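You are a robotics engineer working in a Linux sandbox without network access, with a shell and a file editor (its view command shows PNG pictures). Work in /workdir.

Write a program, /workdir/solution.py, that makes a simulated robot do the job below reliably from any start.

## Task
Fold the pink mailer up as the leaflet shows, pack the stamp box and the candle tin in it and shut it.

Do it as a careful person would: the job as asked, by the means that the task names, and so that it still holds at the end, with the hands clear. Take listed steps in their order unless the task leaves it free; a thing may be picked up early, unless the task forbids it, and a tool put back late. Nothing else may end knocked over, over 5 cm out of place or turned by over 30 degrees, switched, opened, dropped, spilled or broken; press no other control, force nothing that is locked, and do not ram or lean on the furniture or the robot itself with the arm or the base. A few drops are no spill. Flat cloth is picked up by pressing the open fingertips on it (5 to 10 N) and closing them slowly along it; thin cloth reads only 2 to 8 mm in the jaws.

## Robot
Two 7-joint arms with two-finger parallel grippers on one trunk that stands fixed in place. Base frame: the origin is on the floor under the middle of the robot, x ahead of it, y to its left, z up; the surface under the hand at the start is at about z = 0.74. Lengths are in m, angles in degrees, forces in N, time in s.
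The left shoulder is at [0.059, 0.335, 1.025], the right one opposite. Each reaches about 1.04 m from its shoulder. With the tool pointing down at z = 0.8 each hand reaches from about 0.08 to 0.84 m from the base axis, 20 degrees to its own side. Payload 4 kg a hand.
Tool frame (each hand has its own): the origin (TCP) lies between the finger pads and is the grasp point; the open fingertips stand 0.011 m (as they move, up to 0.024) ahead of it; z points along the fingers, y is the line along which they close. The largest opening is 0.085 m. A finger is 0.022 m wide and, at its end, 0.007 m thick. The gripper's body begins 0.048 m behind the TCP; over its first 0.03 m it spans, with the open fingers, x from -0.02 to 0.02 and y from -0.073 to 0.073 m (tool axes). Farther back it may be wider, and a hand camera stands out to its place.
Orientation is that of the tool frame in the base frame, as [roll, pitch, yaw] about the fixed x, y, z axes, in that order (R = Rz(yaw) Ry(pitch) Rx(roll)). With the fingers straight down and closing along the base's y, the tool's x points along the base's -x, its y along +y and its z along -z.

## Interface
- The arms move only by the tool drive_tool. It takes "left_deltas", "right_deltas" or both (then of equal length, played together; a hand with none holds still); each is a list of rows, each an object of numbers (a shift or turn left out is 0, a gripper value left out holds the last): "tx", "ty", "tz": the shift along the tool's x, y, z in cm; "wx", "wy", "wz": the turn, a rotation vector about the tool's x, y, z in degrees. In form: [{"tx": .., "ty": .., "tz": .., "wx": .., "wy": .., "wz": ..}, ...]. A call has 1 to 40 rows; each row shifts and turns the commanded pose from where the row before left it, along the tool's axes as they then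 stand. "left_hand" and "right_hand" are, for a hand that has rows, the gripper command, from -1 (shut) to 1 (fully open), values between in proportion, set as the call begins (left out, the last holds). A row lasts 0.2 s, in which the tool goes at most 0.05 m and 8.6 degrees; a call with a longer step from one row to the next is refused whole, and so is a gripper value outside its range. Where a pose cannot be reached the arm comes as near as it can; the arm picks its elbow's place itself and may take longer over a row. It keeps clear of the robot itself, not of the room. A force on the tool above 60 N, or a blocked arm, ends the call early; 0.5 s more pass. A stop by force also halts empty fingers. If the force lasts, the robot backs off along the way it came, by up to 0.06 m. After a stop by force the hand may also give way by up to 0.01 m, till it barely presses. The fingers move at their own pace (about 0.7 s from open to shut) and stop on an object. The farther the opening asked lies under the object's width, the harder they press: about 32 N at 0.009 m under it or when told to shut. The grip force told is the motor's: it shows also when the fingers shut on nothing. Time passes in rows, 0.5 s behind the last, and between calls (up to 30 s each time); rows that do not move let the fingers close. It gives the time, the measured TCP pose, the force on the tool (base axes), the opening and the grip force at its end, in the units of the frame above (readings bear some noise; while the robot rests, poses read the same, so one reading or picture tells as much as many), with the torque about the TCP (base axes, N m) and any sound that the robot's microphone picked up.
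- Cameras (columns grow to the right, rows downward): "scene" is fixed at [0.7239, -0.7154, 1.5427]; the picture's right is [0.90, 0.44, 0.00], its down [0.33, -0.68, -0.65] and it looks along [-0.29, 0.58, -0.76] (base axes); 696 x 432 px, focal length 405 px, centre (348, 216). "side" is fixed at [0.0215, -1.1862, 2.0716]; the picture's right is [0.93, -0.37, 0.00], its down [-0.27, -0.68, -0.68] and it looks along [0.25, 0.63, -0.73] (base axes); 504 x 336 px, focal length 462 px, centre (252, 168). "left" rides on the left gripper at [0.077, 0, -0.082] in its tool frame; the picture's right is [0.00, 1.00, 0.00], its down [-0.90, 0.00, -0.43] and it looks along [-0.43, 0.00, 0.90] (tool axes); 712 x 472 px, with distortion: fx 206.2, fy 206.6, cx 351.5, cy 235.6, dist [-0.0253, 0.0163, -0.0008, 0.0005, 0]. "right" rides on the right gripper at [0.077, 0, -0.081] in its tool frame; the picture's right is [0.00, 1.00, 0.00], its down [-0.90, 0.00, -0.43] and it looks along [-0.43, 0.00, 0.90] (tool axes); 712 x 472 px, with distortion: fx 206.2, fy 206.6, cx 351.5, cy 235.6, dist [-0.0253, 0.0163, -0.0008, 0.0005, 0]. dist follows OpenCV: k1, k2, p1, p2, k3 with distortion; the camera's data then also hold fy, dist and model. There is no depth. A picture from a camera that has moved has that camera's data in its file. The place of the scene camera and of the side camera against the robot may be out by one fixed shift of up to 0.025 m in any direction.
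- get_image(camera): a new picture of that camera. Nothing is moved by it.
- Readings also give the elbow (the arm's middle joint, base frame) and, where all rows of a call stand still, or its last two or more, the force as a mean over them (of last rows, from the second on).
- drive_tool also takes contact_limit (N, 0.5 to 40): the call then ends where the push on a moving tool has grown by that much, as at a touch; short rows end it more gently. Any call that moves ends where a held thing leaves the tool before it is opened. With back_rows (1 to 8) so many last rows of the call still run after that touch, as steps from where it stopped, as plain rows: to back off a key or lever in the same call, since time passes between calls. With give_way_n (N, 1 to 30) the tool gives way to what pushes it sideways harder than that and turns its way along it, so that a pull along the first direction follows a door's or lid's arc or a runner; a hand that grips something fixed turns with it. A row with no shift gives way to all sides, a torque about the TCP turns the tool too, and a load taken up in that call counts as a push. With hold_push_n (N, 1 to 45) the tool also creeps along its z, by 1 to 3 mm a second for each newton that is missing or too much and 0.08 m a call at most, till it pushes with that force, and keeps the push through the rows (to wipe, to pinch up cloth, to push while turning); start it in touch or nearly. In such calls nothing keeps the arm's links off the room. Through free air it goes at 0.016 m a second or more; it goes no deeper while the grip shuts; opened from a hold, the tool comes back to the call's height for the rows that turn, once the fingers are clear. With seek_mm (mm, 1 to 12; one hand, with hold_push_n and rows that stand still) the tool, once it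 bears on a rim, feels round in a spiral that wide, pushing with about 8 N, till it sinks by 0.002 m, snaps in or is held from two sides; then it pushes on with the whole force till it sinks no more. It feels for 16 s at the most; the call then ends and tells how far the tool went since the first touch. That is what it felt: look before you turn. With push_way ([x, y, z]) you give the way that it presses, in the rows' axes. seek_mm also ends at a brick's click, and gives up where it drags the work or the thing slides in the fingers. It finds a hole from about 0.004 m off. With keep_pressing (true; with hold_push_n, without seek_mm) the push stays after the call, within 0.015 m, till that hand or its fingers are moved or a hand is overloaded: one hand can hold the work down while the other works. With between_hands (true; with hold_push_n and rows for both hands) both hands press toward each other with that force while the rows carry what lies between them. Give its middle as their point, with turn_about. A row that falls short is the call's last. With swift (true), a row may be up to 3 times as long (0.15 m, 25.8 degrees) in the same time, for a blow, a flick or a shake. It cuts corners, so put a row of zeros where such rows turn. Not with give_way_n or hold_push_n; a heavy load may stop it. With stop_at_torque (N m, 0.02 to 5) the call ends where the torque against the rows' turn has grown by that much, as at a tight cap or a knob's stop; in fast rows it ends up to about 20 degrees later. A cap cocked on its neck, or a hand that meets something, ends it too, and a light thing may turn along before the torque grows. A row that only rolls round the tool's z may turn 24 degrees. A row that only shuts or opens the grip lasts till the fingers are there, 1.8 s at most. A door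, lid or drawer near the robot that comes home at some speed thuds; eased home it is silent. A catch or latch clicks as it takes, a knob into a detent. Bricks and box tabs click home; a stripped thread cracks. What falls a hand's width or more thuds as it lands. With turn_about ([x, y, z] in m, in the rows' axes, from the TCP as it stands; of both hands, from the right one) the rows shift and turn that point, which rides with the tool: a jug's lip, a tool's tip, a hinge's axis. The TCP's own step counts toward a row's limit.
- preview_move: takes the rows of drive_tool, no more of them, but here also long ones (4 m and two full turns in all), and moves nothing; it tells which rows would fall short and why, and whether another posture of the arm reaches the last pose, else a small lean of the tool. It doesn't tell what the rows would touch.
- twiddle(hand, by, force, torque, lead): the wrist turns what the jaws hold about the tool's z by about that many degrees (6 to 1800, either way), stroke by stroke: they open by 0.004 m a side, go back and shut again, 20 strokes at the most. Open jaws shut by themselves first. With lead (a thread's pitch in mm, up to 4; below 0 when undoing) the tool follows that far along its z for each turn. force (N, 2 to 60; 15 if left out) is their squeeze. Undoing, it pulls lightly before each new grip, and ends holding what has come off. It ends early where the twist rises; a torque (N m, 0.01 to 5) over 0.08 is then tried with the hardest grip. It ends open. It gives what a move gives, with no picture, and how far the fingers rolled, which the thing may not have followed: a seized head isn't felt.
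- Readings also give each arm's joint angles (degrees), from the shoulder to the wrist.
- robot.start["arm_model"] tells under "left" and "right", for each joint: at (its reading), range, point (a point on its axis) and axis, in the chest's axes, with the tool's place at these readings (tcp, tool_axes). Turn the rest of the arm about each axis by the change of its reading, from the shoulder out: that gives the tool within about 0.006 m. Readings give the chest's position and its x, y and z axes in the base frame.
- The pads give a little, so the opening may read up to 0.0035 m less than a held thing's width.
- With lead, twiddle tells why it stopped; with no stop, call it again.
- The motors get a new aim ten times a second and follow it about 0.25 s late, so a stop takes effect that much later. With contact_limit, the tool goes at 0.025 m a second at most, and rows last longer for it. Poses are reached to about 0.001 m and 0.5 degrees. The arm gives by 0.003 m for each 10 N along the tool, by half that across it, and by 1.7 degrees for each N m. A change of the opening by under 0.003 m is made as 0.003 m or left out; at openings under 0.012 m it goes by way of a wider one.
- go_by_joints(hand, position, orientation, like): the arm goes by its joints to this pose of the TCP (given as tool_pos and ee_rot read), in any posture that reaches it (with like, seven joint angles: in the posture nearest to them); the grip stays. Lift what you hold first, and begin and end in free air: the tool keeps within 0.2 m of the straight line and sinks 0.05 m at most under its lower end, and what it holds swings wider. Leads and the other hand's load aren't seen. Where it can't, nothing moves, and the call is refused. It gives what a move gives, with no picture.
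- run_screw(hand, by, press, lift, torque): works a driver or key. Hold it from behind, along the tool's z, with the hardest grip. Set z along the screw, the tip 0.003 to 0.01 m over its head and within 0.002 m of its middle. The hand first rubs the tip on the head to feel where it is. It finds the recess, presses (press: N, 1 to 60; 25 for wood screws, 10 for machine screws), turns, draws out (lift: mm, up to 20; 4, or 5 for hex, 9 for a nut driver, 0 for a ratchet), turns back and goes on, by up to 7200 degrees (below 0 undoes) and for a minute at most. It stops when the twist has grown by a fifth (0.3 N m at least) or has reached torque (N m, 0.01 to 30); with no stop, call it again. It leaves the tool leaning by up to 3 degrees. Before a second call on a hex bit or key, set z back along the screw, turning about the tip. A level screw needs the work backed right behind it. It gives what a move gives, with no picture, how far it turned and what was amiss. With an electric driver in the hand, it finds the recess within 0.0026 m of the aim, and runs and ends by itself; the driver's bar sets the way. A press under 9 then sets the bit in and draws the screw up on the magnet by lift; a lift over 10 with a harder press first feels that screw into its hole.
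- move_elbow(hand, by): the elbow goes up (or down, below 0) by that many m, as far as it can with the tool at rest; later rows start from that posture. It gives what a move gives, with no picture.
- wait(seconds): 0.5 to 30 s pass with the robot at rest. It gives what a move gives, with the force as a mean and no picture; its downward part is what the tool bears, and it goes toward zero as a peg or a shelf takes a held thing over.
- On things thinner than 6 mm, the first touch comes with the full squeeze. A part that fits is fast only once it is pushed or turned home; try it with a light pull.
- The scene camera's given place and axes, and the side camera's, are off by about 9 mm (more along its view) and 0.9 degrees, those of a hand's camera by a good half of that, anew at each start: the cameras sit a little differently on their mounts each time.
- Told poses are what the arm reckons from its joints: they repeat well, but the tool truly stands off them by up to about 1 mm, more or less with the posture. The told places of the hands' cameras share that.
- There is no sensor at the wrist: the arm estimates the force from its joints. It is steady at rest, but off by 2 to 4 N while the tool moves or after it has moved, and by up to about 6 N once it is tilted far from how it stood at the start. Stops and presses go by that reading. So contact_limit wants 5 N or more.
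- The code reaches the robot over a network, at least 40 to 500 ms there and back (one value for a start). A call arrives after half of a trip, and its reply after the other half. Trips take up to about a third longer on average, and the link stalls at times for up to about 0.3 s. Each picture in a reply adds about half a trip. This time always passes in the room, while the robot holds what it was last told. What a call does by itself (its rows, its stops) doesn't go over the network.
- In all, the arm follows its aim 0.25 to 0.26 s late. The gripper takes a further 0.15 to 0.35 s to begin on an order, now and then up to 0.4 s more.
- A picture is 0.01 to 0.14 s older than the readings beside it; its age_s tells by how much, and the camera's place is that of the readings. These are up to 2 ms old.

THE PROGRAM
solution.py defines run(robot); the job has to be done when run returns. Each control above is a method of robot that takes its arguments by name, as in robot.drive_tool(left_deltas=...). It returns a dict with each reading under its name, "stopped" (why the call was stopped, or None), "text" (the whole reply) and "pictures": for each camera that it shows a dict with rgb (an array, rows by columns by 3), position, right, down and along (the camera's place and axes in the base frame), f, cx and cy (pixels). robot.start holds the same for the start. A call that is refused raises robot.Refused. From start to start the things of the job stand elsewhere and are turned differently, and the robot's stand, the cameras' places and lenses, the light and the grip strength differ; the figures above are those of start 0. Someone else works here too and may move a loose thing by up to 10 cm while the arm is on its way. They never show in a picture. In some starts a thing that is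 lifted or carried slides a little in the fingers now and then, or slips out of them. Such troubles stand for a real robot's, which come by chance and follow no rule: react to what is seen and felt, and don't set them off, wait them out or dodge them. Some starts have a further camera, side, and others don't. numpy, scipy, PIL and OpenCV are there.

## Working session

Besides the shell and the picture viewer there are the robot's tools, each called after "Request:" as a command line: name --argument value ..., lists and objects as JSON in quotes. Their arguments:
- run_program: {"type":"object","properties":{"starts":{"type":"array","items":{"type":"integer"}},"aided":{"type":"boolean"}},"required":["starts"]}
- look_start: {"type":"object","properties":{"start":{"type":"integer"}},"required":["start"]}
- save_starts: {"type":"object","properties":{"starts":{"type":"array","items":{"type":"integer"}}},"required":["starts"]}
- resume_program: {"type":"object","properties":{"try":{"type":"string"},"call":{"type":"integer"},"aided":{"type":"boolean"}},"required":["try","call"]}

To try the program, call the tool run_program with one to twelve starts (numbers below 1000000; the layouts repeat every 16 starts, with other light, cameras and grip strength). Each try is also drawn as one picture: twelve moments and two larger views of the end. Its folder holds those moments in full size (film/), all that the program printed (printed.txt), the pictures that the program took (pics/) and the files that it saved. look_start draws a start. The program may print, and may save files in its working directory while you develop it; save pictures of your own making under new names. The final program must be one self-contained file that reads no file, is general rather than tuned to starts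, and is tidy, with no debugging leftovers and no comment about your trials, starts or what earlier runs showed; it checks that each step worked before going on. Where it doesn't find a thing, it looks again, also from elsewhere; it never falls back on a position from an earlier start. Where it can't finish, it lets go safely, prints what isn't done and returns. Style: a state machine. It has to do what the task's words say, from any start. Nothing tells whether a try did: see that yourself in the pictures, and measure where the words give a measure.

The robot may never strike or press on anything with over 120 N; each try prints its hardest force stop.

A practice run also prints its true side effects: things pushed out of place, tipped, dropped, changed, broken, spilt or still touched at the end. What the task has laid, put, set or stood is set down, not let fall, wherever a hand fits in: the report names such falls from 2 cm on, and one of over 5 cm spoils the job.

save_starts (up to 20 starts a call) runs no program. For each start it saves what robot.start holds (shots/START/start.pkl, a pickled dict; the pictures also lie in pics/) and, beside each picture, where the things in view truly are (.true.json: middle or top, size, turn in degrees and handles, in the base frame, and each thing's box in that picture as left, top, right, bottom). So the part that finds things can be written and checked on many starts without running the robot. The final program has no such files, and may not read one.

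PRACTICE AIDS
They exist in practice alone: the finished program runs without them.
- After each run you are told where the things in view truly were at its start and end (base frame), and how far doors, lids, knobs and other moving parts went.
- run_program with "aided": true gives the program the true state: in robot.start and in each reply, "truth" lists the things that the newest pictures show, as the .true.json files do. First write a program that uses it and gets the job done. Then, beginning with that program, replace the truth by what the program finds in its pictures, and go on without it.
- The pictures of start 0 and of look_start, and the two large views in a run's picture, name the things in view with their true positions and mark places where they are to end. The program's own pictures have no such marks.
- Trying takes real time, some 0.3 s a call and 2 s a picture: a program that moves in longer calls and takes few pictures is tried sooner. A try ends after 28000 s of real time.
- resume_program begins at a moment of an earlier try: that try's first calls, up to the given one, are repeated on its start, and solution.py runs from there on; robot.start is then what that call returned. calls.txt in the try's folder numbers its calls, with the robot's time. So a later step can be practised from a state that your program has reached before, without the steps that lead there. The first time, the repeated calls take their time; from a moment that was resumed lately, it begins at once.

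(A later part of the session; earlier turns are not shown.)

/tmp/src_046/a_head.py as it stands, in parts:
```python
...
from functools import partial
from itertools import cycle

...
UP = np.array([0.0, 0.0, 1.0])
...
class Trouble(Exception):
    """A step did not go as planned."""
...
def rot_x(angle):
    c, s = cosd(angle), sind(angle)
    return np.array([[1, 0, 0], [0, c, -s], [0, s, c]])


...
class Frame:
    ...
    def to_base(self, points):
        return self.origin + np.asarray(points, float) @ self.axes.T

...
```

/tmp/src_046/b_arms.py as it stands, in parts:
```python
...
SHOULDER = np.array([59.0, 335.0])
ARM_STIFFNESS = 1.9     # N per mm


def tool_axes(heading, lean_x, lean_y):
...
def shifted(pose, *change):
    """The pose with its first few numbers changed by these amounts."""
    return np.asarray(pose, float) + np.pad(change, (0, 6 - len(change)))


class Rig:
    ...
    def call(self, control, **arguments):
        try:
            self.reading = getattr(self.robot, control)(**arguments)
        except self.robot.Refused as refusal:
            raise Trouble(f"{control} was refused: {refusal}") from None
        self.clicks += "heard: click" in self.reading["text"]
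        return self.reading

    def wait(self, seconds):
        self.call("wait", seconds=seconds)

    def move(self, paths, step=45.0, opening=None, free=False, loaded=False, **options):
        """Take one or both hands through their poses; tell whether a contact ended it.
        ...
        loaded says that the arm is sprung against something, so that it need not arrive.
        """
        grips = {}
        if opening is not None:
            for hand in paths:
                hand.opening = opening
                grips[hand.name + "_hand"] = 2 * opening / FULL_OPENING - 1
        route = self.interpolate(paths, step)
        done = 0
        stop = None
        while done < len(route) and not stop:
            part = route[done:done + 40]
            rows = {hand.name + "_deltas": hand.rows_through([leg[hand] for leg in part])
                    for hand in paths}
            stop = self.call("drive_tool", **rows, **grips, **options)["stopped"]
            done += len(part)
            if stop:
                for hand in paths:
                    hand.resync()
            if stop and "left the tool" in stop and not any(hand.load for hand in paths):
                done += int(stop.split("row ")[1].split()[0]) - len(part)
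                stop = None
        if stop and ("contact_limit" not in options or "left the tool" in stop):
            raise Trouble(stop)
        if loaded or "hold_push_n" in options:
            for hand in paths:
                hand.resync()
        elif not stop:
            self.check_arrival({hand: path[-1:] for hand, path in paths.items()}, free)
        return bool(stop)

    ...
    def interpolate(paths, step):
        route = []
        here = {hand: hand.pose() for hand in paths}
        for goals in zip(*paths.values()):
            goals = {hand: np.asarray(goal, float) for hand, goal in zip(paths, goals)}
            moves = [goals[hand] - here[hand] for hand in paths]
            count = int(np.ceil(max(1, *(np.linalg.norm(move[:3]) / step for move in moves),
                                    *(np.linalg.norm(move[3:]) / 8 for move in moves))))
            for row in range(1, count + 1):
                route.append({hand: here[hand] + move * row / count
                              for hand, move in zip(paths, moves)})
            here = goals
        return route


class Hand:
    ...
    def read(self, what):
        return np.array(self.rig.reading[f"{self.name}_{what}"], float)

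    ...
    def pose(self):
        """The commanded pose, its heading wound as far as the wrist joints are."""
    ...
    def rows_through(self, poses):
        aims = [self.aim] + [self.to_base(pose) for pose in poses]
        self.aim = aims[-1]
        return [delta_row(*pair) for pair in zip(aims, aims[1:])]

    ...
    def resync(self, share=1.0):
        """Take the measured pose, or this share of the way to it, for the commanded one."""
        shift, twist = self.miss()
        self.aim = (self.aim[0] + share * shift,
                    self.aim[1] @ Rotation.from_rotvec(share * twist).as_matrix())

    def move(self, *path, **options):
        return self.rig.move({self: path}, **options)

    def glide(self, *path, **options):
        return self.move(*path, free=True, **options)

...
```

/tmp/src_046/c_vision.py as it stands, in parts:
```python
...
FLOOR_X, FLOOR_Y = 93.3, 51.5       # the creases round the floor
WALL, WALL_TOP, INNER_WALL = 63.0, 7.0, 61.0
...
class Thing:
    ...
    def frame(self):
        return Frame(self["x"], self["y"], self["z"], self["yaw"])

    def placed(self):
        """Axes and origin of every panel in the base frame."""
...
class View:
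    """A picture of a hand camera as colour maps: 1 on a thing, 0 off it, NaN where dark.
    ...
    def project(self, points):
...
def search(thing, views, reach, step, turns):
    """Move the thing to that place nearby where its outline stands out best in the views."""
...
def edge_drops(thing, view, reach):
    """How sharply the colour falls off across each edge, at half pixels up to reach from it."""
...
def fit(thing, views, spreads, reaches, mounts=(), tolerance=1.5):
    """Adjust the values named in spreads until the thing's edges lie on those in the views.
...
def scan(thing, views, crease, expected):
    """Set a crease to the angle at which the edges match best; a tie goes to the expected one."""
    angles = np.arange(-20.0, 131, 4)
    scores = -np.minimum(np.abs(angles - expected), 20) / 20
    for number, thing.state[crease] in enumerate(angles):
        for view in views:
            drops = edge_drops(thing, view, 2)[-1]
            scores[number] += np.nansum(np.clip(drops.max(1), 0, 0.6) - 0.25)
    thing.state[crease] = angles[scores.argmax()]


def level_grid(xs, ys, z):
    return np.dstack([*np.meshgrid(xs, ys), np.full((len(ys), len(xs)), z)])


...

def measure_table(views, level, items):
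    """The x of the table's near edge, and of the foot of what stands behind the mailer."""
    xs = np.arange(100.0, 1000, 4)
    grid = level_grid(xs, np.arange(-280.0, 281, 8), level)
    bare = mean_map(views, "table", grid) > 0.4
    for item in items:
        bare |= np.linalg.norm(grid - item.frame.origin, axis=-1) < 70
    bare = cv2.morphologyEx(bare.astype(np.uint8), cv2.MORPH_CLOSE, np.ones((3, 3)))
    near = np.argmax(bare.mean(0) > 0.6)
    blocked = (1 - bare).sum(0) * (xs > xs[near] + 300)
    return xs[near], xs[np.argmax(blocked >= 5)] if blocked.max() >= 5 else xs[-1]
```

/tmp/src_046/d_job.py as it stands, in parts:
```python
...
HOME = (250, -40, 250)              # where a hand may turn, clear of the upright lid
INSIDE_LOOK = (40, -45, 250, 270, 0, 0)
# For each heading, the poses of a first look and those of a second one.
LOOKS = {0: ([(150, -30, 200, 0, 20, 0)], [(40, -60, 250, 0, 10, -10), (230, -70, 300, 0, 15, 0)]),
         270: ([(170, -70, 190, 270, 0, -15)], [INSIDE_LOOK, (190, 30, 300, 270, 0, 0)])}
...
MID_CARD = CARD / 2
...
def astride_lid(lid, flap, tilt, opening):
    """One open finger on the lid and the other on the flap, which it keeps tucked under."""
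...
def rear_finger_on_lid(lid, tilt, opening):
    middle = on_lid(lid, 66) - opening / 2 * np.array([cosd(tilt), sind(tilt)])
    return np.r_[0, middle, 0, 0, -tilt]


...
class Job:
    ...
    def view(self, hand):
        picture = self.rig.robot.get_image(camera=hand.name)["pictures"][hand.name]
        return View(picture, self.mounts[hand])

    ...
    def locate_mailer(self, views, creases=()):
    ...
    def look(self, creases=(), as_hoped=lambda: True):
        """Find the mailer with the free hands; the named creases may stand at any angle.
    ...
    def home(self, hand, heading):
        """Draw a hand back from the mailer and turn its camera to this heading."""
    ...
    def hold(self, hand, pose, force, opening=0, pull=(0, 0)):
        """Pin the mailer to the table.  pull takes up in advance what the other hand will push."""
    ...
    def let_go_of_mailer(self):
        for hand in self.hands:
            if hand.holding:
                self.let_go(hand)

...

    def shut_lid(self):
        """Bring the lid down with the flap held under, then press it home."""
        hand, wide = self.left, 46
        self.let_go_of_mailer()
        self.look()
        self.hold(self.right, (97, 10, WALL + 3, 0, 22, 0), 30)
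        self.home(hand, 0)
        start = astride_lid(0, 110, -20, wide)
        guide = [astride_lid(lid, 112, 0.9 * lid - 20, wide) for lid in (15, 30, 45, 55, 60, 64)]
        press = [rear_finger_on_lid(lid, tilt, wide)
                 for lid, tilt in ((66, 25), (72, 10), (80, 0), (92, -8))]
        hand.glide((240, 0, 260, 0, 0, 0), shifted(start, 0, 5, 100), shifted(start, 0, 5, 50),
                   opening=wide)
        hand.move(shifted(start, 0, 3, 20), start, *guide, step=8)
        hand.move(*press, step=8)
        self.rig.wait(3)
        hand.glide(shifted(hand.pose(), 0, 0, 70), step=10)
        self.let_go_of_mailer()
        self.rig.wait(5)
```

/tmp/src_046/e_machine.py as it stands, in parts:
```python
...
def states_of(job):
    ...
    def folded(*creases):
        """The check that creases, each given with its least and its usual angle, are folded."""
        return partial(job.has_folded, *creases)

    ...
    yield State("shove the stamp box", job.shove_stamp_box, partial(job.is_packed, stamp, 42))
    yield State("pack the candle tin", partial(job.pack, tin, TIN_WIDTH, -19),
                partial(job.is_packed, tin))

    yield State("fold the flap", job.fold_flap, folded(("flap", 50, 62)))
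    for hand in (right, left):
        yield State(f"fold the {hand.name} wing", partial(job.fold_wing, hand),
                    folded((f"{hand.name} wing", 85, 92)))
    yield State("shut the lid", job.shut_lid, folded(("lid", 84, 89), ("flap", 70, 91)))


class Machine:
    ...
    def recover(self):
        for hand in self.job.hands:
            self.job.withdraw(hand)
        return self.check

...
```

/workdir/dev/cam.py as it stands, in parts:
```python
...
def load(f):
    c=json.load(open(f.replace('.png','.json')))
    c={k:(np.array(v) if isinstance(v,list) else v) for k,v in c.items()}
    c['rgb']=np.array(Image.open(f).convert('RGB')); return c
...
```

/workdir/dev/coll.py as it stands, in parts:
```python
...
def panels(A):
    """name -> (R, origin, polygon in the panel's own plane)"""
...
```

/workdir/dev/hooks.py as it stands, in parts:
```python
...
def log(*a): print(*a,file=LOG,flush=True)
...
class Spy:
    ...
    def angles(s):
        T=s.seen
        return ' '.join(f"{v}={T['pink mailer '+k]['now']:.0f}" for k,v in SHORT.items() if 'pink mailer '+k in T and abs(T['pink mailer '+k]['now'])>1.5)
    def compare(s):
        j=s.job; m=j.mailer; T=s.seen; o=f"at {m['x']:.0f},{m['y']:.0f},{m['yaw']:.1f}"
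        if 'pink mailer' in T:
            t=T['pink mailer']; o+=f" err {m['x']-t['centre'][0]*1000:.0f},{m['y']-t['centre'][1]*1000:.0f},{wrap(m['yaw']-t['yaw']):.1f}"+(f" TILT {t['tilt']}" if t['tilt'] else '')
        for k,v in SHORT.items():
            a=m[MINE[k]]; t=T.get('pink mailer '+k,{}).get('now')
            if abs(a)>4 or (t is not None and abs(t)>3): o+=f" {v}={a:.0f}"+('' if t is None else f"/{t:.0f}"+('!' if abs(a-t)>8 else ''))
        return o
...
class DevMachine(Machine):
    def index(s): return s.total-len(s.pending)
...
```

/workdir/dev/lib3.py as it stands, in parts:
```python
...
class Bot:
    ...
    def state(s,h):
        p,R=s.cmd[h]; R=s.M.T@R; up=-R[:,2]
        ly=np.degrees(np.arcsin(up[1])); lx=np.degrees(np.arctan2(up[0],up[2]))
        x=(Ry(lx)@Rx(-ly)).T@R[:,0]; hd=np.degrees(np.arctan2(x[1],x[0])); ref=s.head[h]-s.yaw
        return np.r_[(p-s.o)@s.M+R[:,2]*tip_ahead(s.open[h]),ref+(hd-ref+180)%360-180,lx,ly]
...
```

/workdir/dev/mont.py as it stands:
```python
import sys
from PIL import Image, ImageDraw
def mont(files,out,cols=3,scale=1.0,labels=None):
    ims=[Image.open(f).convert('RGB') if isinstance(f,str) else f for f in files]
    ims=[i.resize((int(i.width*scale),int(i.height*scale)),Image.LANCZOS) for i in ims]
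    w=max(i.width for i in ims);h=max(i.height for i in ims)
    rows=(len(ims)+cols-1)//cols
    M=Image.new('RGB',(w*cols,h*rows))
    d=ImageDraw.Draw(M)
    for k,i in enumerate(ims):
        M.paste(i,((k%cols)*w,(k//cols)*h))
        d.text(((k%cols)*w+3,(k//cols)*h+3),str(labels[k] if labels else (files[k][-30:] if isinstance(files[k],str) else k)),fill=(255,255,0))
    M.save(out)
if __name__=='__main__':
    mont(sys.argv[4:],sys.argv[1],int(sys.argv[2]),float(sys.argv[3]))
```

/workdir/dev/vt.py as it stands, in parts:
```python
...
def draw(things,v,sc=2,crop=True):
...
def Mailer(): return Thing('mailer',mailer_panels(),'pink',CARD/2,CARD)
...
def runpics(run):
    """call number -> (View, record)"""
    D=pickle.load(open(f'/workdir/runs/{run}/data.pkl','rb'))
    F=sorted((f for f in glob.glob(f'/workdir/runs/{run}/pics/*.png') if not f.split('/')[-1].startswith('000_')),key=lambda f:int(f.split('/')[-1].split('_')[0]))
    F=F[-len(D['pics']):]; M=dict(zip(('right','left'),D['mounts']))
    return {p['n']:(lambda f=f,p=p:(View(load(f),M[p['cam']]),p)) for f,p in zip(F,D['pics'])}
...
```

View /workdir/runs/046_start201/film.png

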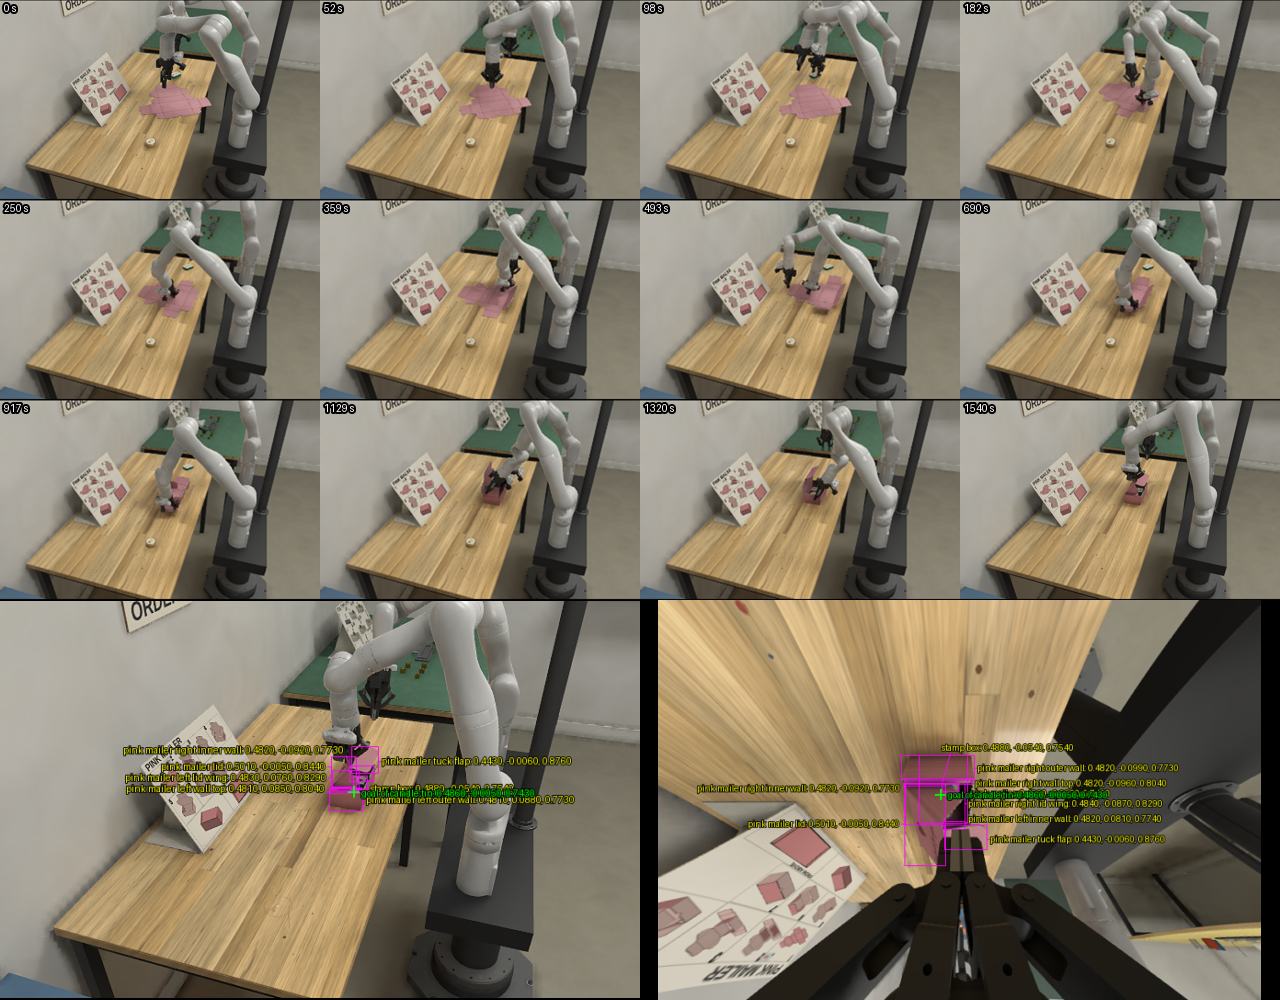

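```bash
cd /workdir; sed -n 30,60p dev/vt.py; cat dev/cam.py | head -20; ls runs/046_start201/pics | grep png | head -16 | tr '\n' ' '; python3 -c "
import json;S=json.load(open('runs/045_start109/snaps.json'));k=[k for k in S if S[k]['i']==26][0];print(k,{a:b for a,b in S[k].items() if a not in('mounts','things')})"
```

```text
    F=[f for f in sorted(glob.glob(f'/workdir/runs/036_start{s}/pics/*.png')) if ('left' in f or 'right' in f) and (start or '000_' not in f)]
    return M,[View(load(f),M['left' if 'left' in f else 'right']) for f in F]
import pickle
def Stamp(): return Thing("stamp box", stamp_panels(), "pale", STAMP_HEIGHT, creases=-90.0)
def Tin(): return Thing('candle tin',tin_panels(),'pale',TIN_HEIGHT)
def runpics(run):
    """call number -> (View, record)"""
    D=pickle.load(open(f'/workdir/runs/{run}/data.pkl','rb'))
    F=sorted((f for f in glob.glob(f'/workdir/runs/{run}/pics/*.png') if not f.split('/')[-1].startswith('000_')),key=lambda f:int(f.split('/')[-1].split('_')[0]))
    F=F[-len(D['pics']):]; M=dict(zip(('right','left'),D['mounts']))
    return {p['n']:(lambda f=f,p=p:(View(load(f),M[p['cam']]),p)) for f,p in zip(F,D['pics'])}
def place(it,T):
    t=T[it.name]; it.state.update(x=t['centre'][0]*1000,y=t['centre'][1]*1000,yaw=t['yaw'],z=740.0)
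import numpy as np, cv2, json
from PIL import Image
def load(f):
    c=json.load(open(f.replace('.png','.json')))
    c={k:(np.array(v) if isinstance(v,list) else v) for k,v in c.items()}
    c['rgb']=np.array(Image.open(f).convert('RGB')); return c
def KD(c): return np.array([[c['f'],0,c['cx']],[0,c.get('fy',c['f']),c['cy']],[0,0,1.]]),np.array(c.get('dist',np.zeros(5)),float)
def Rc(c): return np.array([c['right'],c['down'],c['along']])
def ray(c,uv):
    K,D=KD(c); n=cv2.undistortPoints(np.array(uv,float).reshape(-1,1,2),K,D).reshape(-1,2)
    return np.c_[n,np.ones(len(n))]@Rc(c)
def onz(c,uv,z):
    r=ray(c,uv); return c['position']+r*((z-c['position'][2])/r[:,2])[:,None]
def proj(c,P):
    K,D=KD(c); q=(np.array(P,float).reshape(-1,3)-c['position'])@Rc(c).T
    x=q[:,0]/q[:,2];y=q[:,1]/q[:,2];r2=x*x+y*y
    k=1+D[0]*r2+D[1]*r2*r2+D[4]*r2**3
    xd=x*k+2*D[2]*x*y+D[3]*(r2+2*x*x); yd=y*k+D[2]*(r2+2*y*y)+2*D[3]*x*y
    uv=np.c_[K[0,0]*xd+K[0,2],K[1,1]*yd+K[1,2]]
    uv[q[:,2]<=0]=-1e4
000_left.png 000_right.png 000_scene.png 000_side.png 001_right.png 002_left.png 006_right.png 009_left.png 011_right.png 013_left.png 016_right.png 019_left.png 022_right.png 025_left.png 027_right.png 030_left.png 699 {'locked': ['left back ear', 'left front ear', 'left inner wall', 'left outer wall', 'left wall top', 'right back ear', 'right front ear', 'right inner wall', 'right outer wall', 'right wall top'], 'edge': 304.0, 'obstacle': 732.0, 'hands': [[0, True], [0, False]], 'i': 26, 'goal': 'shut the lid'}
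```

```bash
cd /workdir; cat > dev/offl.py <<'E'
"""offline Job on the pictures of a final-build run"""
import sys,glob,json; sys.path.insert(0,'/workdir/dev')
from vt import *
exec(open('/workdir/src/d_job.py').read())
def files(run): return sorted((f for f in glob.glob(f'/workdir/runs/{run}/pics/*.png') if not f.split('/')[-1].startswith('000_')),key=lambda f:int(f.split('/')[-1].split('_')[0]))
def calibrated(run):
    F=files(run); M={h:dict.fromkeys(range(6),0.0) for h in('right','left')}
    V=lambda f:View(load(f),M['left' if 'left' in f else 'right'])
    views=[V(f) for f in F[:12]]; m=Mailer(); m.state.update(x=500.,y=0.,z=740.,yaw=0.)
    search(m,views[:2]+views[4:8],240,12,np.arange(-180,180,6)); pl=dict(x=50,y=50,yaw=20)
    fit(m,views,pl,(14,10,8)); fit(m,views,dict(pl,z=10),(12,10,6,4,3,3),M.values())
    return m,M,F,V
def boxed(m,x,y,yaw,**k):
    m.state.update(dict.fromkeys(m.creases,90.0)); m.state.update(x=x,y=y,yaw=yaw,**k)
E
cat > /tmp/t.py <<'E'
exec(open('/workdir/dev/offl.py').read())
m,M,F,V=calibrated('046_start201')
boxed(m,482.,-5.,-90.,lid=0.,flap=62.)
locked=[c for c in m.creases if 'ear' in c or 'outer' in c or 'inner' in c or 'top' in c]
S=dict(things=[dict(m.state),{},{}],mounts=[M['right'],M['left']],locked=locked,edge=300,obstacle=760,hands=[[0,True],[46,False]],i=26,goal='shut the lid')
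json.dump({'600':S},open('/workdir/runs/046_start201/snaps.json','w'))
views=[V(f) for f in F[-2:]]
for flap in (91.,62.):
    m.state['flap']=flap; o=[]
    for a in range(0,131,10):
        m.state['lid']=float(a); o.append(sum(np.nansum(np.clip(edge_drops(m,v,2)[-1].max(1),0,.6)-.25) for v in views))
    print(flap,np.round(o).astype(int))
m.state.update(lid=37.6,flap=63.5)
mont([draw([m],v,2) for v in views]).save('/tmp/a.png') if False else None
ims=[draw([m],v,2) for v in views]; W=sum(i.width for i in ims); im=Image.new('RGB',(W,max(i.height for i in ims))); x=0
for i in ims: im.paste(i,(x,0)); x+=i.width
im.save('/tmp/a.png')
E
python3 /tmp/t.py
```

```text
91.0 [ 5  9 35 34 43 40 39 38 47 46 48 49 49 68]
62.0 [ 6  7 34 37 62 50 48 42 33 29 37 49 49 65]
```

View /tmp/a.png

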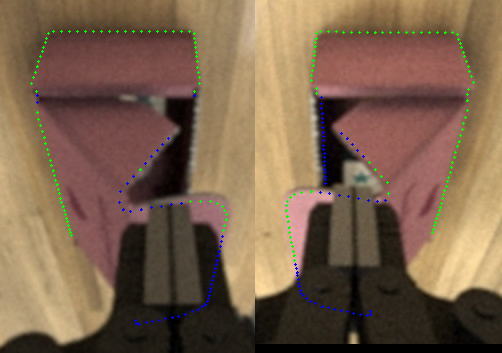

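```bash
cd /workdir; cat > /tmp/ed5.py <<'E'
def sub(f,a,b):
    s=open(f).read(); assert s.count(a)==1,(s.count(a),a); open(f,'w').write(s.replace(a,b))
J='src/d_job.py'; V='src/c_vision.py'; M='src/e_machine.py'; B='src/b_arms.py'
sub('src/a_head.py','from itertools import cycle','from itertools import cycle, product')
sub(B,'''        done = 0
        stop = None
        while done < len(route) and not stop:
            part = route[done:done + 40]
            rows = {hand.name + "_deltas": hand.rows_through([leg[hand] for leg in part])
                    for hand in paths}
            stop = self.call("drive_tool", **rows, **grips, **options)["stopped"]
            done += len(part)
            if stop:
                for hand in paths:
                    hand.resync()
            if stop and "left the tool" in stop and not any(hand.load for hand in paths):
                done += int(stop.split("row ")[1].split()[0]) - len(part)
                stop = None
''','''        stop = None
        while route and not stop:
            rows = {hand.name + "_deltas": hand.rows_through([leg[hand] for leg in route[:40]])
                    for hand in paths}
            stop = self.call("drive_tool", **rows, **grips, **options)["stopped"]
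            if not stop:
                route = route[40:]
                continue
            for hand in paths:
                hand.resync()
            if "left the tool" in stop and not any(hand.load for hand in paths):
                # The fingers only came off card that they leant on: go on from where they are.
                rest = route[int(stop.split("row ")[1].split()[0]):] or route[-1:]
                route = self.interpolate({hand: [leg[hand] for leg in rest] for hand in paths}, step)
                stop = None
''')
sub(B,'''            count = int(np.ceil(max(1, *(np.linalg.norm(move[:3]) / step for move in moves),
                                    *(np.linalg.norm(move[3:]) / 8 for move in moves))))
''','''            shift = max(np.linalg.norm(move[:3]) for move in moves)
            turn = max(np.hypot(np.abs(move[3:5]).sum(), move[5]) for move in moves)
            count = int(np.ceil(max(1, shift / step, turn / ROW_TURN) - 1e-6))
''')
sub(B,'''ARM_STIFFNESS = 1.9     # N per mm
''','''ARM_STIFFNESS = 1.9     # N per mm
ROW_TURN = 8.0          # the most that the tool turns in one row
''')
sub(V,'angles = np.arange(-20.0, 131, 4)','angles = np.arange(-20.0, 101, 4)')
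sub(V,'''def measure_table(''','''def card_round_box(view, frame):
    """The share of pink in a band round the outline that the shut box has in this view."""
    pink = view.maps["pink"]
    half = np.array([FLOOR_X, FLOOR_Y, WALL / 2]) + MID_CARD

    def outline(margin):
        corners = np.array(list(product((-1, 1), repeat=3))) * (half + margin) + UP * half[2]
        pixels = np.column_stack(view.project(frame.to_base(corners))).round().astype(np.int32)
        return cv2.fillConvexPoly(np.zeros(pink.shape, np.uint8), cv2.convexHull(pixels), 1) > 0

    return np.mean(pink[outline(12) & ~outline(5)] > 0.6)


def measure_table(''')
sub(J,'''INSIDE_LOOK = (40, -45, 250, 270, 0, 0)
''','''INSIDE_LOOK = (40, -45, 250, 270, 0, 0)
SIDE_LOOK = (200, 0, 70, 180, 70, 0)
''')
s=open(J).read(); i=s.index('    def shut_lid(self):')
s=s[:i]+'''    def shut_lid(self):
        """Bring the lid down with the flap held under, then press it home."""
        hand, wide = self.left, 46

        def astride(lid, above=0, behind=0):
            return shifted(astride_lid(lid, 112, 0.9 * lid - 20, wide),
                           *rot_x(lid) @ (0, behind, above))

        self.let_go_of_mailer()
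        self.look()
        self.hold(self.right, (97, 10, WALL + 3, 0, 22, 0), 30)
        self.home(hand, 0)
        lid = max(self.mailer["lid"], 0)
        press = [rear_finger_on_lid(angle, tilt, wide)
                 for angle, tilt in ((66, 25), (72, 10), (80, 0), (92, -8))]
        if lid < 66:
            lid = min(lid, 50)
            hand.glide((240, 0, 260, 0, 0, 0), astride(lid, 100, 5), astride(lid, 50, 5),
                       opening=wide)
            hand.move(astride(lid, 20, 3), astride(lid),
                      *(astride(angle) for angle in (15, 30, 45, 55, 60, 64) if angle > lid), step=8)
        else:
            hand.glide(shifted(press[0], 0, 0, 110), shifted(press[0], 0, 0, 30), opening=wide)
        hand.move(*press, step=8)
        self.rig.wait(3)
        hand.glide(shifted(hand.pose(), 0, 0, 70), step=10)
        self.let_go_of_mailer()
        self.rig.wait(5)

    def is_shut(self):
        """Seen from low down on both sides, no card stands out of the outline of the box."""
        mailer, views = self.mailer, []
        for hand in self.hands:
            self.home(hand, 180)
            hand.glide(SIDE_LOOK, opening=0)
            views.append(self.view(hand))
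            hand.glide((*HOME, 180, 0, 0))
        mailer.state.update(lid=90.0, flap=90.0)
        if (self.locate_mailer(views)
                and all(card_round_box(view, mailer.frame) < 0.03 for view in views)):
            return True
        mailer.state.update(lid=45.0, flap=62.0)
        if not self.locate_mailer(views, ["lid"]):
            self.look(["lid"])
        return False
'''
open(J,'w').write(s)
sub(M,'folded(("lid", 84, 89), ("flap", 70, 91)))','job.is_shut)')
E
python3 /tmp/ed5.py; awk 'length>100{print FILENAME": "FNR": "length}' src/*
cat >> dev/hooks.py <<'E'
_crb=card_round_box
def card_round_box(view,frame):
    r=_crb(view,frame); log(f"   band {r:.3f}"); return r
E
cat > /tmp/p1.py <<'E'
def prep(job,R,L,rig,spy,m):
    log('resumed call said:',spy.start['stopped'],'|',spy.start['text'][:300].replace('\n',' / '))
    log(L.tip,L.pose(),L.force,spy.angles())
    m.recover(); log('check ->',job.is_shut(),spy.compare())
E
dev/mk from=046_start201:712 prep=/tmp/p1.py
```

```text
src/b_arms.py: 84: 101
src/d_job.py: 763: 101
shut the lid
```

Request:
resume_program --try "046_start201" --call 712 --aided true

```text
start 201: the program ran to its end; ended at 1687 s after 85 calls; force stops 0; side effects: none; picture: runs/047_start201/film.png
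truly, at the start (base frame, m): pink mailer middle [0.457, 0.104, 0.741], turned -150.0 degrees; stamp box middle [0.561, -0.268, 0.751], turned -122.0 degrees; pink mailer inside top [0.459, 0.101, 0.743], turned -150.0 degrees; candle tin middle [0.486, 0.485, 0.753], turned -22.0 degrees; pink mailer tuck flap middle [0.58, -0.104, 0.741], turned to -0.0 degrees (shut 90.0, open 0.0); pink mailer right lid wing middle [0.45, -0.09, 0.741], turned to 0.0 degrees (shut 90.0, open 0.0); pink mailer lid middle [0.54, -0.037, 0.741], turned to -0.0 degrees (shut 90.0, open 0.0); pink mailer left front ear middle [0.513, 0.232, 0.741], turned to -0.0 degrees (shut 90.0, open 0.0); pink mailer front wall middle [0.415, 0.176, 0.741], turned to 0.0 degrees (shut 90.0, open 0.0); pink mailer right back ear middle [0.401, -0.023, 0.741], turned to 0.0 degrees (shut 90.0, open 0.0); pink mailer back wall middle [0.499, 0.033, 0.741], turned to -0.0 degrees (shut 90.0, open 0.0); pink mailer left lid wing middle [0.631, 0.016, 0.741], turned to 0.0 degrees (shut 90.0, open 0.0); pink mailer left outer wall middle [0.565, 0.168, 0.741], turned to -0.0 degrees (shut 90.0, open 0.0); pink mailer left wall top middle [0.595, 0.185, 0.741], turned to -0.0 degrees (shut 90.0, open 0.0); pink mailer left inner wall middle [0.624, 0.203, 0.741], turned to -0.0 degrees (shut 90.0, open 0.0); pink mailer left back ear middle [0.595, 0.091, 0.741], turned to 0.0 degrees (shut 90.0, open 0.0)
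truly, at the end (base frame, m): pink mailer middle [0.487, -0.005, 0.741], turned -90.0 degrees; stamp box middle [0.492, -0.054, 0.754], turned -1.0 degrees; pink mailer inside top [0.491, -0.005, 0.743], turned -90.0 degrees; candle tin middle [0.493, 0.015, 0.756], turned -20.0 degrees; pink mailer right lid wing middle [0.49, -0.086, 0.832], turned to 92.1 degrees (shut 90.0, open 0.0); pink mailer left lid wing middle [0.49, 0.076, 0.832], turned to 92.0 degrees (shut 90.0, open 0.0); pink mailer tuck flap middle [0.452, -0.005, 0.881], turned to 63.5 degrees (shut 90.0, open 0.0); pink mailer right wall top middle [0.487, -0.096, 0.804], turned to 93.4 degrees (shut 90.0, open 0.0); pink mailer left wall top middle [0.487, 0.085, 0.804], turned to 92.9 degrees (shut 90.0, open 0.0); pink mailer lid middle [0.509, -0.005, 0.845], turned to 34.4 degrees (shut 90.0, open 0.0); pink mailer right outer wall middle [0.487, -0.099, 0.773], turned to 89.6 degrees (shut 90.0, open 0.0); pink mailer left outer wall middle [0.487, 0.088, 0.773], turned to 89.6 degrees (shut 90.0, open 0.0); pink mailer right back ear middle [0.516, -0.095, 0.771], turned to 89.5 degrees (shut 90.0, open 0.0); pink mailer left back ear middle [0.516, 0.085, 0.771], turned to 89.5 degrees (shut 90.0, open 0.0); pink mailer right inner wall middle [0.487, -0.092, 0.773], turned to 85.9 degrees (shut 90.0, open 0.0); pink mailer left inner wall middle [0.487, 0.081, 0.774], turned to 86.4 degrees (shut 90.0, open 0.0)
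truly, parts that move: pink mailer tuck flap turns from 90 (shut) to 0 (open) degrees: -0 at the start, -48.8 to 119.5 on the way, 63.5 at the end; pink mailer right lid wing turns from 90 (shut) to 0 (open) degrees: 0 at the start, -3.5 to 155.2 on the way, 92.1 at the end; pink mailer lid turns from 90 (shut) to 0 (open) degrees: -0 at the start, -0.9 to 63.5 on the way, 34.4 at the end; pink mailer left front ear turns from 90 (shut) to 0 (open) degrees: -0 at the start, -28.1 to 157.2 on the way, 89.5 at the end; pink mailer front wall turns from 90 (shut) to 0 (open) degrees: 0 at the start, 0 to 148.7 on the way, 89.7 at the end; pink mailer right back ear turns from 90 (shut) to 0 (open) degrees: 0 at the start, -27.9 to 154.1 on the way, 89.5 at the end; pink mailer back wall turns from 90 (shut) to 0 (open) degrees: -0 at the start, -0 to 148.3 on the way, 91 at the end; pink mailer left lid wing turns from 90 (shut) to 0 (open) degrees: 0 at the start, 0 to 154.8 on the way, 92 at the end
Setback while trying to shut the lid: the mailer is not seen where it should be.
Setback while trying to shut the lid: it is not seen to be done.
Setback while trying to shut the lid: the mailer is not seen where it should be.
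Setback while trying to shut the lid: it is not seen to be done.
Setback while trying to shut the lid: the mailer is not seen where it should be.
Not done: shut the lid.
```

```bash
cd /workdir; cut -c1-330 runs/047_start201/log.txt | sed -E 's/ [lr][fb]e=[0-9/]+//g; s/ [lr][oti]=[0-9/]+//g' | head -50
```

```text
resumed call said: None | time: 1519.5 / left_tool_pos: [0.4479, -0.0055, 0.8385] / left_ee_rot: [142.3, 0.1, 90.3] / left_ft_force: [6.2, 1.5, 4.0] / left_torque: [0.02, 0.45, -0.33] / left_width: 0.0389 / left_grip_force: 7.7 / left_joint angles: [90.6, 43.6, 46.2, 118.1, 14.5, 7.5, -163.7] / left_elbow: [0.0639, 0.0361, 1.326
[ -0.5 -20.8  81.3] [ -0.5 -20.8  81.3  -0.4  -0.1 -37.7] [1.5 6.2 4. ] F=90 B=91 Lid=64 T=120 lw=92 rw=92
   [729] look 2 (157, 167) at 488,-6,-90.0 err 1,-1,0.0 F=92 B=91 Lid=92 T=90/64! lw=90/92 rw=90/92
   band 0.064
   [729] look 2 (155, 163) at 488,-6,-90.0 err 1,-1,0.0 F=92 B=91 Lid=92 T=62/64 lw=90/92 rw=90/92
check -> False at 488,-6,-90.0 err 1,-1,0.0 F=92 B=91 Lid=92 T=62/64 lw=90/92 rw=90/92
[729] 1561s STATE 26 shut the lid
   [737] look 2 (86, 221) FAILED at 488,-6,-90.0 err 1,-1,0.0 F=92 B=91 Lid=92/34! T=62/64 lw=90/92 rw=90/92
   [745] look 6 (308, 484) FAILED at 488,-6,-90.0 err 1,-1,0.0 F=92 B=91 Lid=92/34! T=62/64 lw=90/92 rw=90/92
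   [745] TROUBLE the mailer is not seen where it should be
   [755] look 2 (179, 180) at 488,-6,-89.9 err 1,-1,0.1 F=91 B=91 Lid=90 T=90/64! lw=90/92 rw=90/92
   band 0.074
   [755] look 2 (173, 174) at 488,-6,-89.9 err 1,-1,0.1 F=91 B=92 Lid=90 T=62/64 lw=90/92 rw=90/92
   NOT REACHED
[755] 1613s STATE 26 shut the lid
   [763] look 2 (62, 186) FAILED at 488,-6,-89.9 err 1,-1,0.1 F=91 B=92 Lid=90/34! T=62/64 lw=90/92 rw=90/92
   [771] look 6 (350, 576) FAILED at 488,-6,-89.9 err 1,-1,0.1 F=91 B=92 Lid=90/34! T=62/64 lw=90/92 rw=90/92
   [771] TROUBLE the mailer is not seen where it should be
   [781] look 2 (180, 183) at 488,-6,-89.9 err 1,-1,0.1 F=91 B=92 Lid=90 T=90/64! lw=90/92 rw=90/92
   band 0.068
   [781] look 2 (177, 181) at 489,-6,-89.9 err 2,-1,0.1 F=91 B=92 Lid=90 T=62/64 lw=90/92 rw=90/92
   NOT REACHED
[781] 1664s STATE 26 shut the lid
   [789] look 2 (94, 237) FAILED at 489,-6,-89.9 err 2,-1,0.1 F=91 B=92 Lid=90/34! T=62/64 lw=90/92 rw=90/92
   [797] look 6 (353, 565) FAILED at 489,-6,-89.9 err 2,-1,0.1 F=91 B=92 Lid=90/34! T=62/64 lw=90/92 rw=90/92
   [797] TROUBLE the mailer is not seen where it should be
GAVE UP
```

```bash
cd /workdir; cat > /tmp/t.py <<'E'
import sys; sys.path.insert(0,'/workdir/dev')
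from vt import *
P=runpics('047_start201'); ks=sorted(P)[:2]; print(ks); ims=[]
for k in ks:
    v,p=P[k](); m=Mailer(); m.state.update(p['state']); m.state.update(x=487.,y=-5.,yaw=-90.,lid=34.4,flap=63.5)
    a=np.array(draw([m],v,1,False)); b=np.nan_to_num(v.maps['pink'],nan=-1); b=np.dstack([np.clip(b,0,1)*255]*2+[np.where(b<-.5,200,np.clip(b,0,1)*255)]).astype(np.uint8)
    ims.append(np.vstack([a[:300,130:580],b[:300,130:580]]))
Image.fromarray(np.hstack(ims)).save('/tmp/a.png')
E
python3 /tmp/t.py; for s in 109 110 112 116; do grep " shut_lid l" runs/045_start$s/trace.txt | sed 's/\[ */[/g; s/  */ /g' | sed -E 's/ [lr][fb]e=[0-9/]+//g; s/ [lr][otiw]=[0-9/]+//g' | head -3| cut -c1-170; done
```

```text
[722, 728]
[724] 1585s shut_lid l:[1 38 192] F[0 0 0] w45.9 j[30 58 -1 34 -10 106 -122] | F=90 B=90 T=60 | [-1 -1] -0 
[725] 1590s shut_lid l:[0 -24 80] F[-1 -2 -1] w46.8 j[90 44 46 118 9 7 -158] | F=90 B=91 Lid=62 T=112 | [-1 -1] -0 
[726] 1592s shut_lid l:[-1 -36 69] F[0 1 3] w45.9 j[40 45 5 81 -10 60 -121] | F=89 B=91 Lid=91 T=88 | [-1 -1] -0 
[711] 1548s shut_lid l:[0 37 191] F[0 -1 1] w46.0 j[30 58 -1 34 -10 106 -121] | F=90 B=90 T=60 | [0 0] 0 
[712] 1553s shut_lid l:[0 -25 81] F[3 0 0] w46.8 j[90 44 46 118 16 6 -164] | F=89 B=91 Lid=61 T=112 | [-1 0] 0 
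[713] 1556s shut_lid l:[-1 -37 69] F[1 0 2] w46.0 j[41 45 5 82 -10 60 -121] | F=89 B=91 Lid=90 T=90 | [-1 0] 0 
[702] 1400s shut_lid l:[0 37 192] F[0 0 -1] w45.6 j[30 58 0 33 -10 106 -121] | F=90 B=90 T=60 | [-1 -1] -0 
[703] 1404s shut_lid l:[0 -24 80] F[-1 -1 1] w46.4 j[90 44 46 118 12 6 -160] | F=90 B=91 Lid=62 T=114 | [-1 -1] -0 
[704] 1407s shut_lid l:[0 -36 68] F[0 3 3] w46.0 j[40 45 5 81 -9 60 -121] | F=89 B=91 Lid=92 T=88 | [-1 -1] -0 
[686] 1408s shut_lid l:[0 38 193] F[-1 -1 1] w46.4 j[30 58 0 33 -10 106 -122] | F=90 B=90 T=59 | [-1 0] 0 
[687] 1414s shut_lid l:[0 -24 81] F[1 0 4] w45.6 j[90 44 46 118 13 7 -162] | F=89 B=91 Lid=62 T=111 | [-1 0] 0 
[688] 1416s shut_lid l:[0 -37 68] F[-1 -1 2] w45.1 j[41 46 6 81 -10 61 -121] | F=89 B=91 Lid=91 T=88 | [-1 0] 0 
```

View /tmp/a.png

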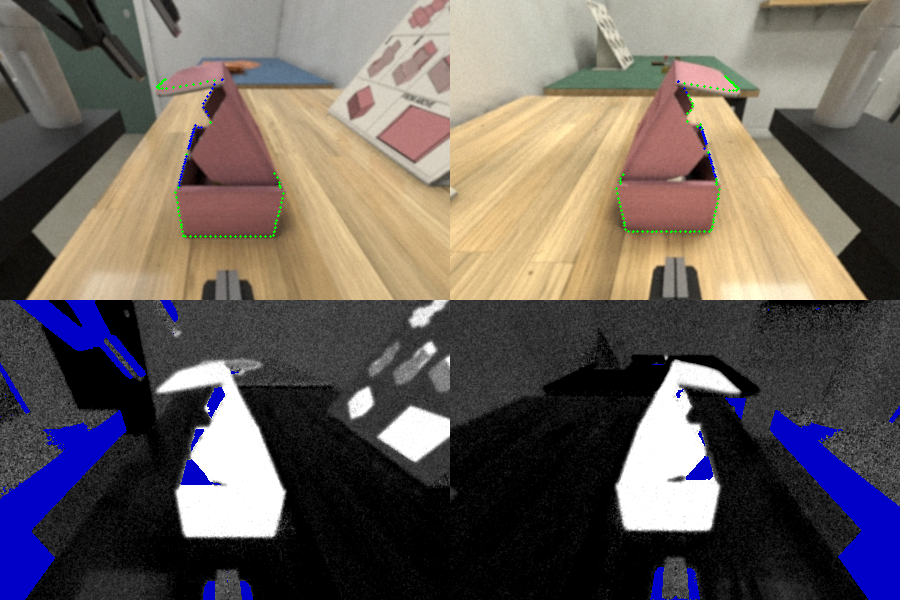

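```bash
cd /workdir; cat > /tmp/ed6.py <<'E'
def sub(f,a,b):
    s=open(f).read(); assert s.count(a)==1,(s.count(a),a); open(f,'w').write(s.replace(a,b))
J='src/d_job.py'; V='src/c_vision.py'; B='src/b_arms.py'
sub('src/a_head.py','from itertools import cycle, product','from itertools import cycle')
s=open(V).read(); i=s.index('def card_round_box'); j=s.index('def measure_table('); open(V,'w').write(s[:i]+s[j:])
sub(V,'''def level_grid(''','''def match_silhouette(thing, views, choices):
    """Take those of the choices of crease angles with which the thing covers its colour best."""
    def score(choice):
        thing.state.update(choice)
        total = 0.0
        for view in views:
            colour = view.maps[thing.colour]
            mask = np.zeros(colour.shape, np.uint8)
            for panel, (axes, origin) in zip(thing.panels.values(), thing.placed().values()):
                pixels = np.column_stack(view.project(origin + panel.corners @ axes[:, :2].T))
                cv2.fillConvexPoly(mask, (8 * pixels).round().astype(np.int32), 1, shift=3)
            total += np.nansum(colour[mask > 0] - 0.5)
        return total

    thing.state.update(max(choices, key=score))


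def level_grid(''')
s=open(J).read(); i=s.index('    def is_shut(self):')
s=s[:i]+'''    def is_shut(self):
        """Seen from low down on both sides, the lid lies level and the flap does not stick out."""
        mailer, views = self.mailer, []
        for hand in self.hands:
            self.home(hand, 180)
            hand.glide(SIDE_LOOK, opening=0)
            views.append(self.view(hand))
            hand.glide((*HOME, 180, 0, 0))
        choices = [dict(lid=lid, flap=90.0) for lid in np.arange(90.0, 63, -2)]
        choices += [dict(lid=lid, flap=62.0) for lid in np.arange(0.0, 91, 2)]
        match_silhouette(mailer, views, choices)
        if not self.locate_mailer(views):
            raise Trouble("the mailer is not seen from the side")
        match_silhouette(mailer, views, choices)
        return mailer["lid"] >= 84 and mailer["flap"] > 80
'''
open(J,'w').write(s)
sub(J,'''            hand.move(astride(lid, 20, 3), astride(lid),
                      *(astride(angle) for angle in (15, 30, 45, 55, 60, 64) if angle > lid), step=8)
''','''            angles = [lid] + [angle for angle in (15, 30, 45, 55, 60, 64) if angle > lid]
            hand.move(astride(lid, 20, 3), *map(astride, angles), step=8)
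''')
sub(B,'''                rest = route[int(stop.split("row ")[1].split()[0]):] or route[-1:]
                route = self.interpolate({hand: [leg[hand] for leg in rest] for hand in paths}, step)
''','''                rest = route[int(stop.split("row ")[1].split()[0]):] or route[-1:]
                rest = {hand: [leg[hand] for leg in rest] for hand in paths}
                route = self.interpolate(rest, step)
''')
s=open('dev/hooks.py').read(); open('dev/hooks.py','w').write(s[:s.index('_crb=card_round_box')])
E
python3 /tmp/ed6.py; cat > /tmp/t.py <<'E'
import sys; sys.path.insert(0,'/workdir/dev')
from vt import *
P=runpics('047_start201'); ks=sorted(P)[:2]
V=[P[k]()[0] for k in ks]; m=Mailer(); m.state.update(P[ks[0]]()[1]['state'])
choices = [dict(lid=lid, flap=90.0) for lid in np.arange(90.0, 63, -2)]+[dict(lid=lid, flap=62.0) for lid in np.arange(0.0, 91, 2)]
t=time.time(); match_silhouette(m,V,choices); print(m['lid'],m['flap'],time.time()-t)
sp={c:6 for c in m.creases if c in('lid','flap','front wall','back wall','left wing','right wing')}; sp.update(x=20,y=20,yaw=8)
print(fit(m,V,sp,(10,6,4)),fit(m,V,sp,(6,4,3,3))); match_silhouette(m,V,choices); print({k:round(m[k],1) for k in sp})
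E
python3 /tmp/t.py; dev/mk from=046_start201:712 prep=/tmp/p1.py
```

```text
36.0 62.0 0.11995172500610352
(143, 151) (144, 153)
{'front wall': np.float64(90.2), 'back wall': np.float64(90.7), 'lid': np.float64(34.0), 'flap': 62.0, 'right wing': np.float64(86.0), 'left wing': np.float64(92.4), 'x': np.float64(488.1), 'y': np.float64(-5.9), 'yaw': np.float64(-89.6)}
shut the lid
```

Request:
resume_program --try "046_start201" --call 712 --aided true

```text
start 201: the program ran to its end; ended at 1682 s after 60 calls; force stops 0; side effects: none; picture: runs/048_start201/film.png
truly, at the start (base frame, m): pink mailer middle [0.457, 0.104, 0.741], turned -150.0 degrees; stamp box middle [0.561, -0.268, 0.751], turned -122.0 degrees; pink mailer inside top [0.459, 0.101, 0.743], turned -150.0 degrees; candle tin middle [0.486, 0.485, 0.753], turned -22.0 degrees; pink mailer tuck flap middle [0.58, -0.104, 0.741], turned to -0.0 degrees (shut 90.0, open 0.0); pink mailer right lid wing middle [0.45, -0.09, 0.741], turned to 0.0 degrees (shut 90.0, open 0.0); pink mailer lid middle [0.54, -0.037, 0.741], turned to -0.0 degrees (shut 90.0, open 0.0); pink mailer left front ear middle [0.513, 0.232, 0.741], turned to -0.0 degrees (shut 90.0, open 0.0); pink mailer front wall middle [0.415, 0.176, 0.741], turned to 0.0 degrees (shut 90.0, open 0.0); pink mailer right back ear middle [0.401, -0.023, 0.741], turned to 0.0 degrees (shut 90.0, open 0.0); pink mailer back wall middle [0.499, 0.033, 0.741], turned to -0.0 degrees (shut 90.0, open 0.0); pink mailer left lid wing middle [0.631, 0.016, 0.741], turned to 0.0 degrees (shut 90.0, open 0.0); pink mailer left outer wall middle [0.565, 0.168, 0.741], turned to -0.0 degrees (shut 90.0, open 0.0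); pink mailer left wall top middle [0.595, 0.185, 0.741], turned to -0.0 degrees (shut 90.0, open 0.0); pink mailer left inner wall middle [0.624, 0.203, 0.741], turned to -0.0 degrees (shut 90.0, open 0.0); pink mailer left back ear middle [0.595, 0.091, 0.741], turned to 0.0 degrees (shut 90.0, open 0.0)
truly, at the end (base frame, m): pink mailer middle [0.487, -0.005, 0.741], turned -90.0 degrees; stamp box middle [0.492, -0.053, 0.754], turned -1.0 degrees; pink mailer inside top [0.491, -0.005, 0.743], turned -90.0 degrees; candle tin middle [0.493, 0.015, 0.756], turned -20.0 degrees; pink mailer right wall top middle [0.488, -0.095, 0.804], turned to 93.3 degrees (shut 90.0, open 0.0); pink mailer left wall top middle [0.487, 0.085, 0.804], turned to 92.9 degrees (shut 90.0, open 0.0); pink mailer right outer wall middle [0.488, -0.099, 0.773], turned to 89.6 degrees (shut 90.0, open 0.0); pink mailer left outer wall middle [0.487, 0.088, 0.773], turned to 89.6 degrees (shut 90.0, open 0.0); pink mailer right lid wing middle [0.489, -0.086, 0.779], turned to 92.1 degrees (shut 90.0, open 0.0); pink mailer left lid wing middle [0.489, 0.076, 0.779], turned to 92.0 degrees (shut 90.0, open 0.0); pink mailer right inner wall middle [0.488, -0.092, 0.773], turned to 86.0 degrees (shut 90.0, open 0.0); pink mailer lid middle [0.488, -0.005, 0.802], turned to 91.5 degrees (shut 90.0, open 0.0); pink mailer front wall middle [0.436, -0.005, 0.773], turned to 89.3 degrees (shut 90.0, open 0.0); pink mailer tuck flap middle [0.439, -0.005, 0.772], turned to 88.1 degrees (shut 90.0, open 0.0); pink mailer back wall middle [0.538, -0.005, 0.773], turned to 91.1 degrees (shut 90.0, open 0.0)
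truly, parts that move: pink mailer tuck flap turns from 90 (shut) to 0 (open) degrees: -0 at the start, -0 to 119.5 on the way, 88.1 at the end; pink mailer right lid wing turns from 90 (shut) to 0 (open) degrees: 0 at the start, 0 to 92.1 on the way, 92.1 at the end; pink mailer lid turns from 90 (shut) to 0 (open) degrees: -0 at the start, -0 to 91.5 on the way, 91.5 at the end; pink mailer left front ear turns from 90 (shut) to 0 (open) degrees: -0 at the start, -0 to 89.5 on the way, 89.5 at the end; pink mailer front wall turns from 90 (shut) to 0 (open) degrees: 0 at the start, 0 to 89.8 on the way, 89.3 at the end; pink mailer right back ear turns from 90 (shut) to 0 (open) degrees: 0 at the start, 0 to 0 on the way, 0 at the end; pink mailer back wall turns from 90 (shut) to 0 (open) degrees: -0 at the start, -0 to 91.2 on the way, 91.1 at the end; pink mailer left lid wing turns from 90 (shut) to 0 (open) degrees: 0 at the start, 0 to 92 on the way, 92 at the end
```

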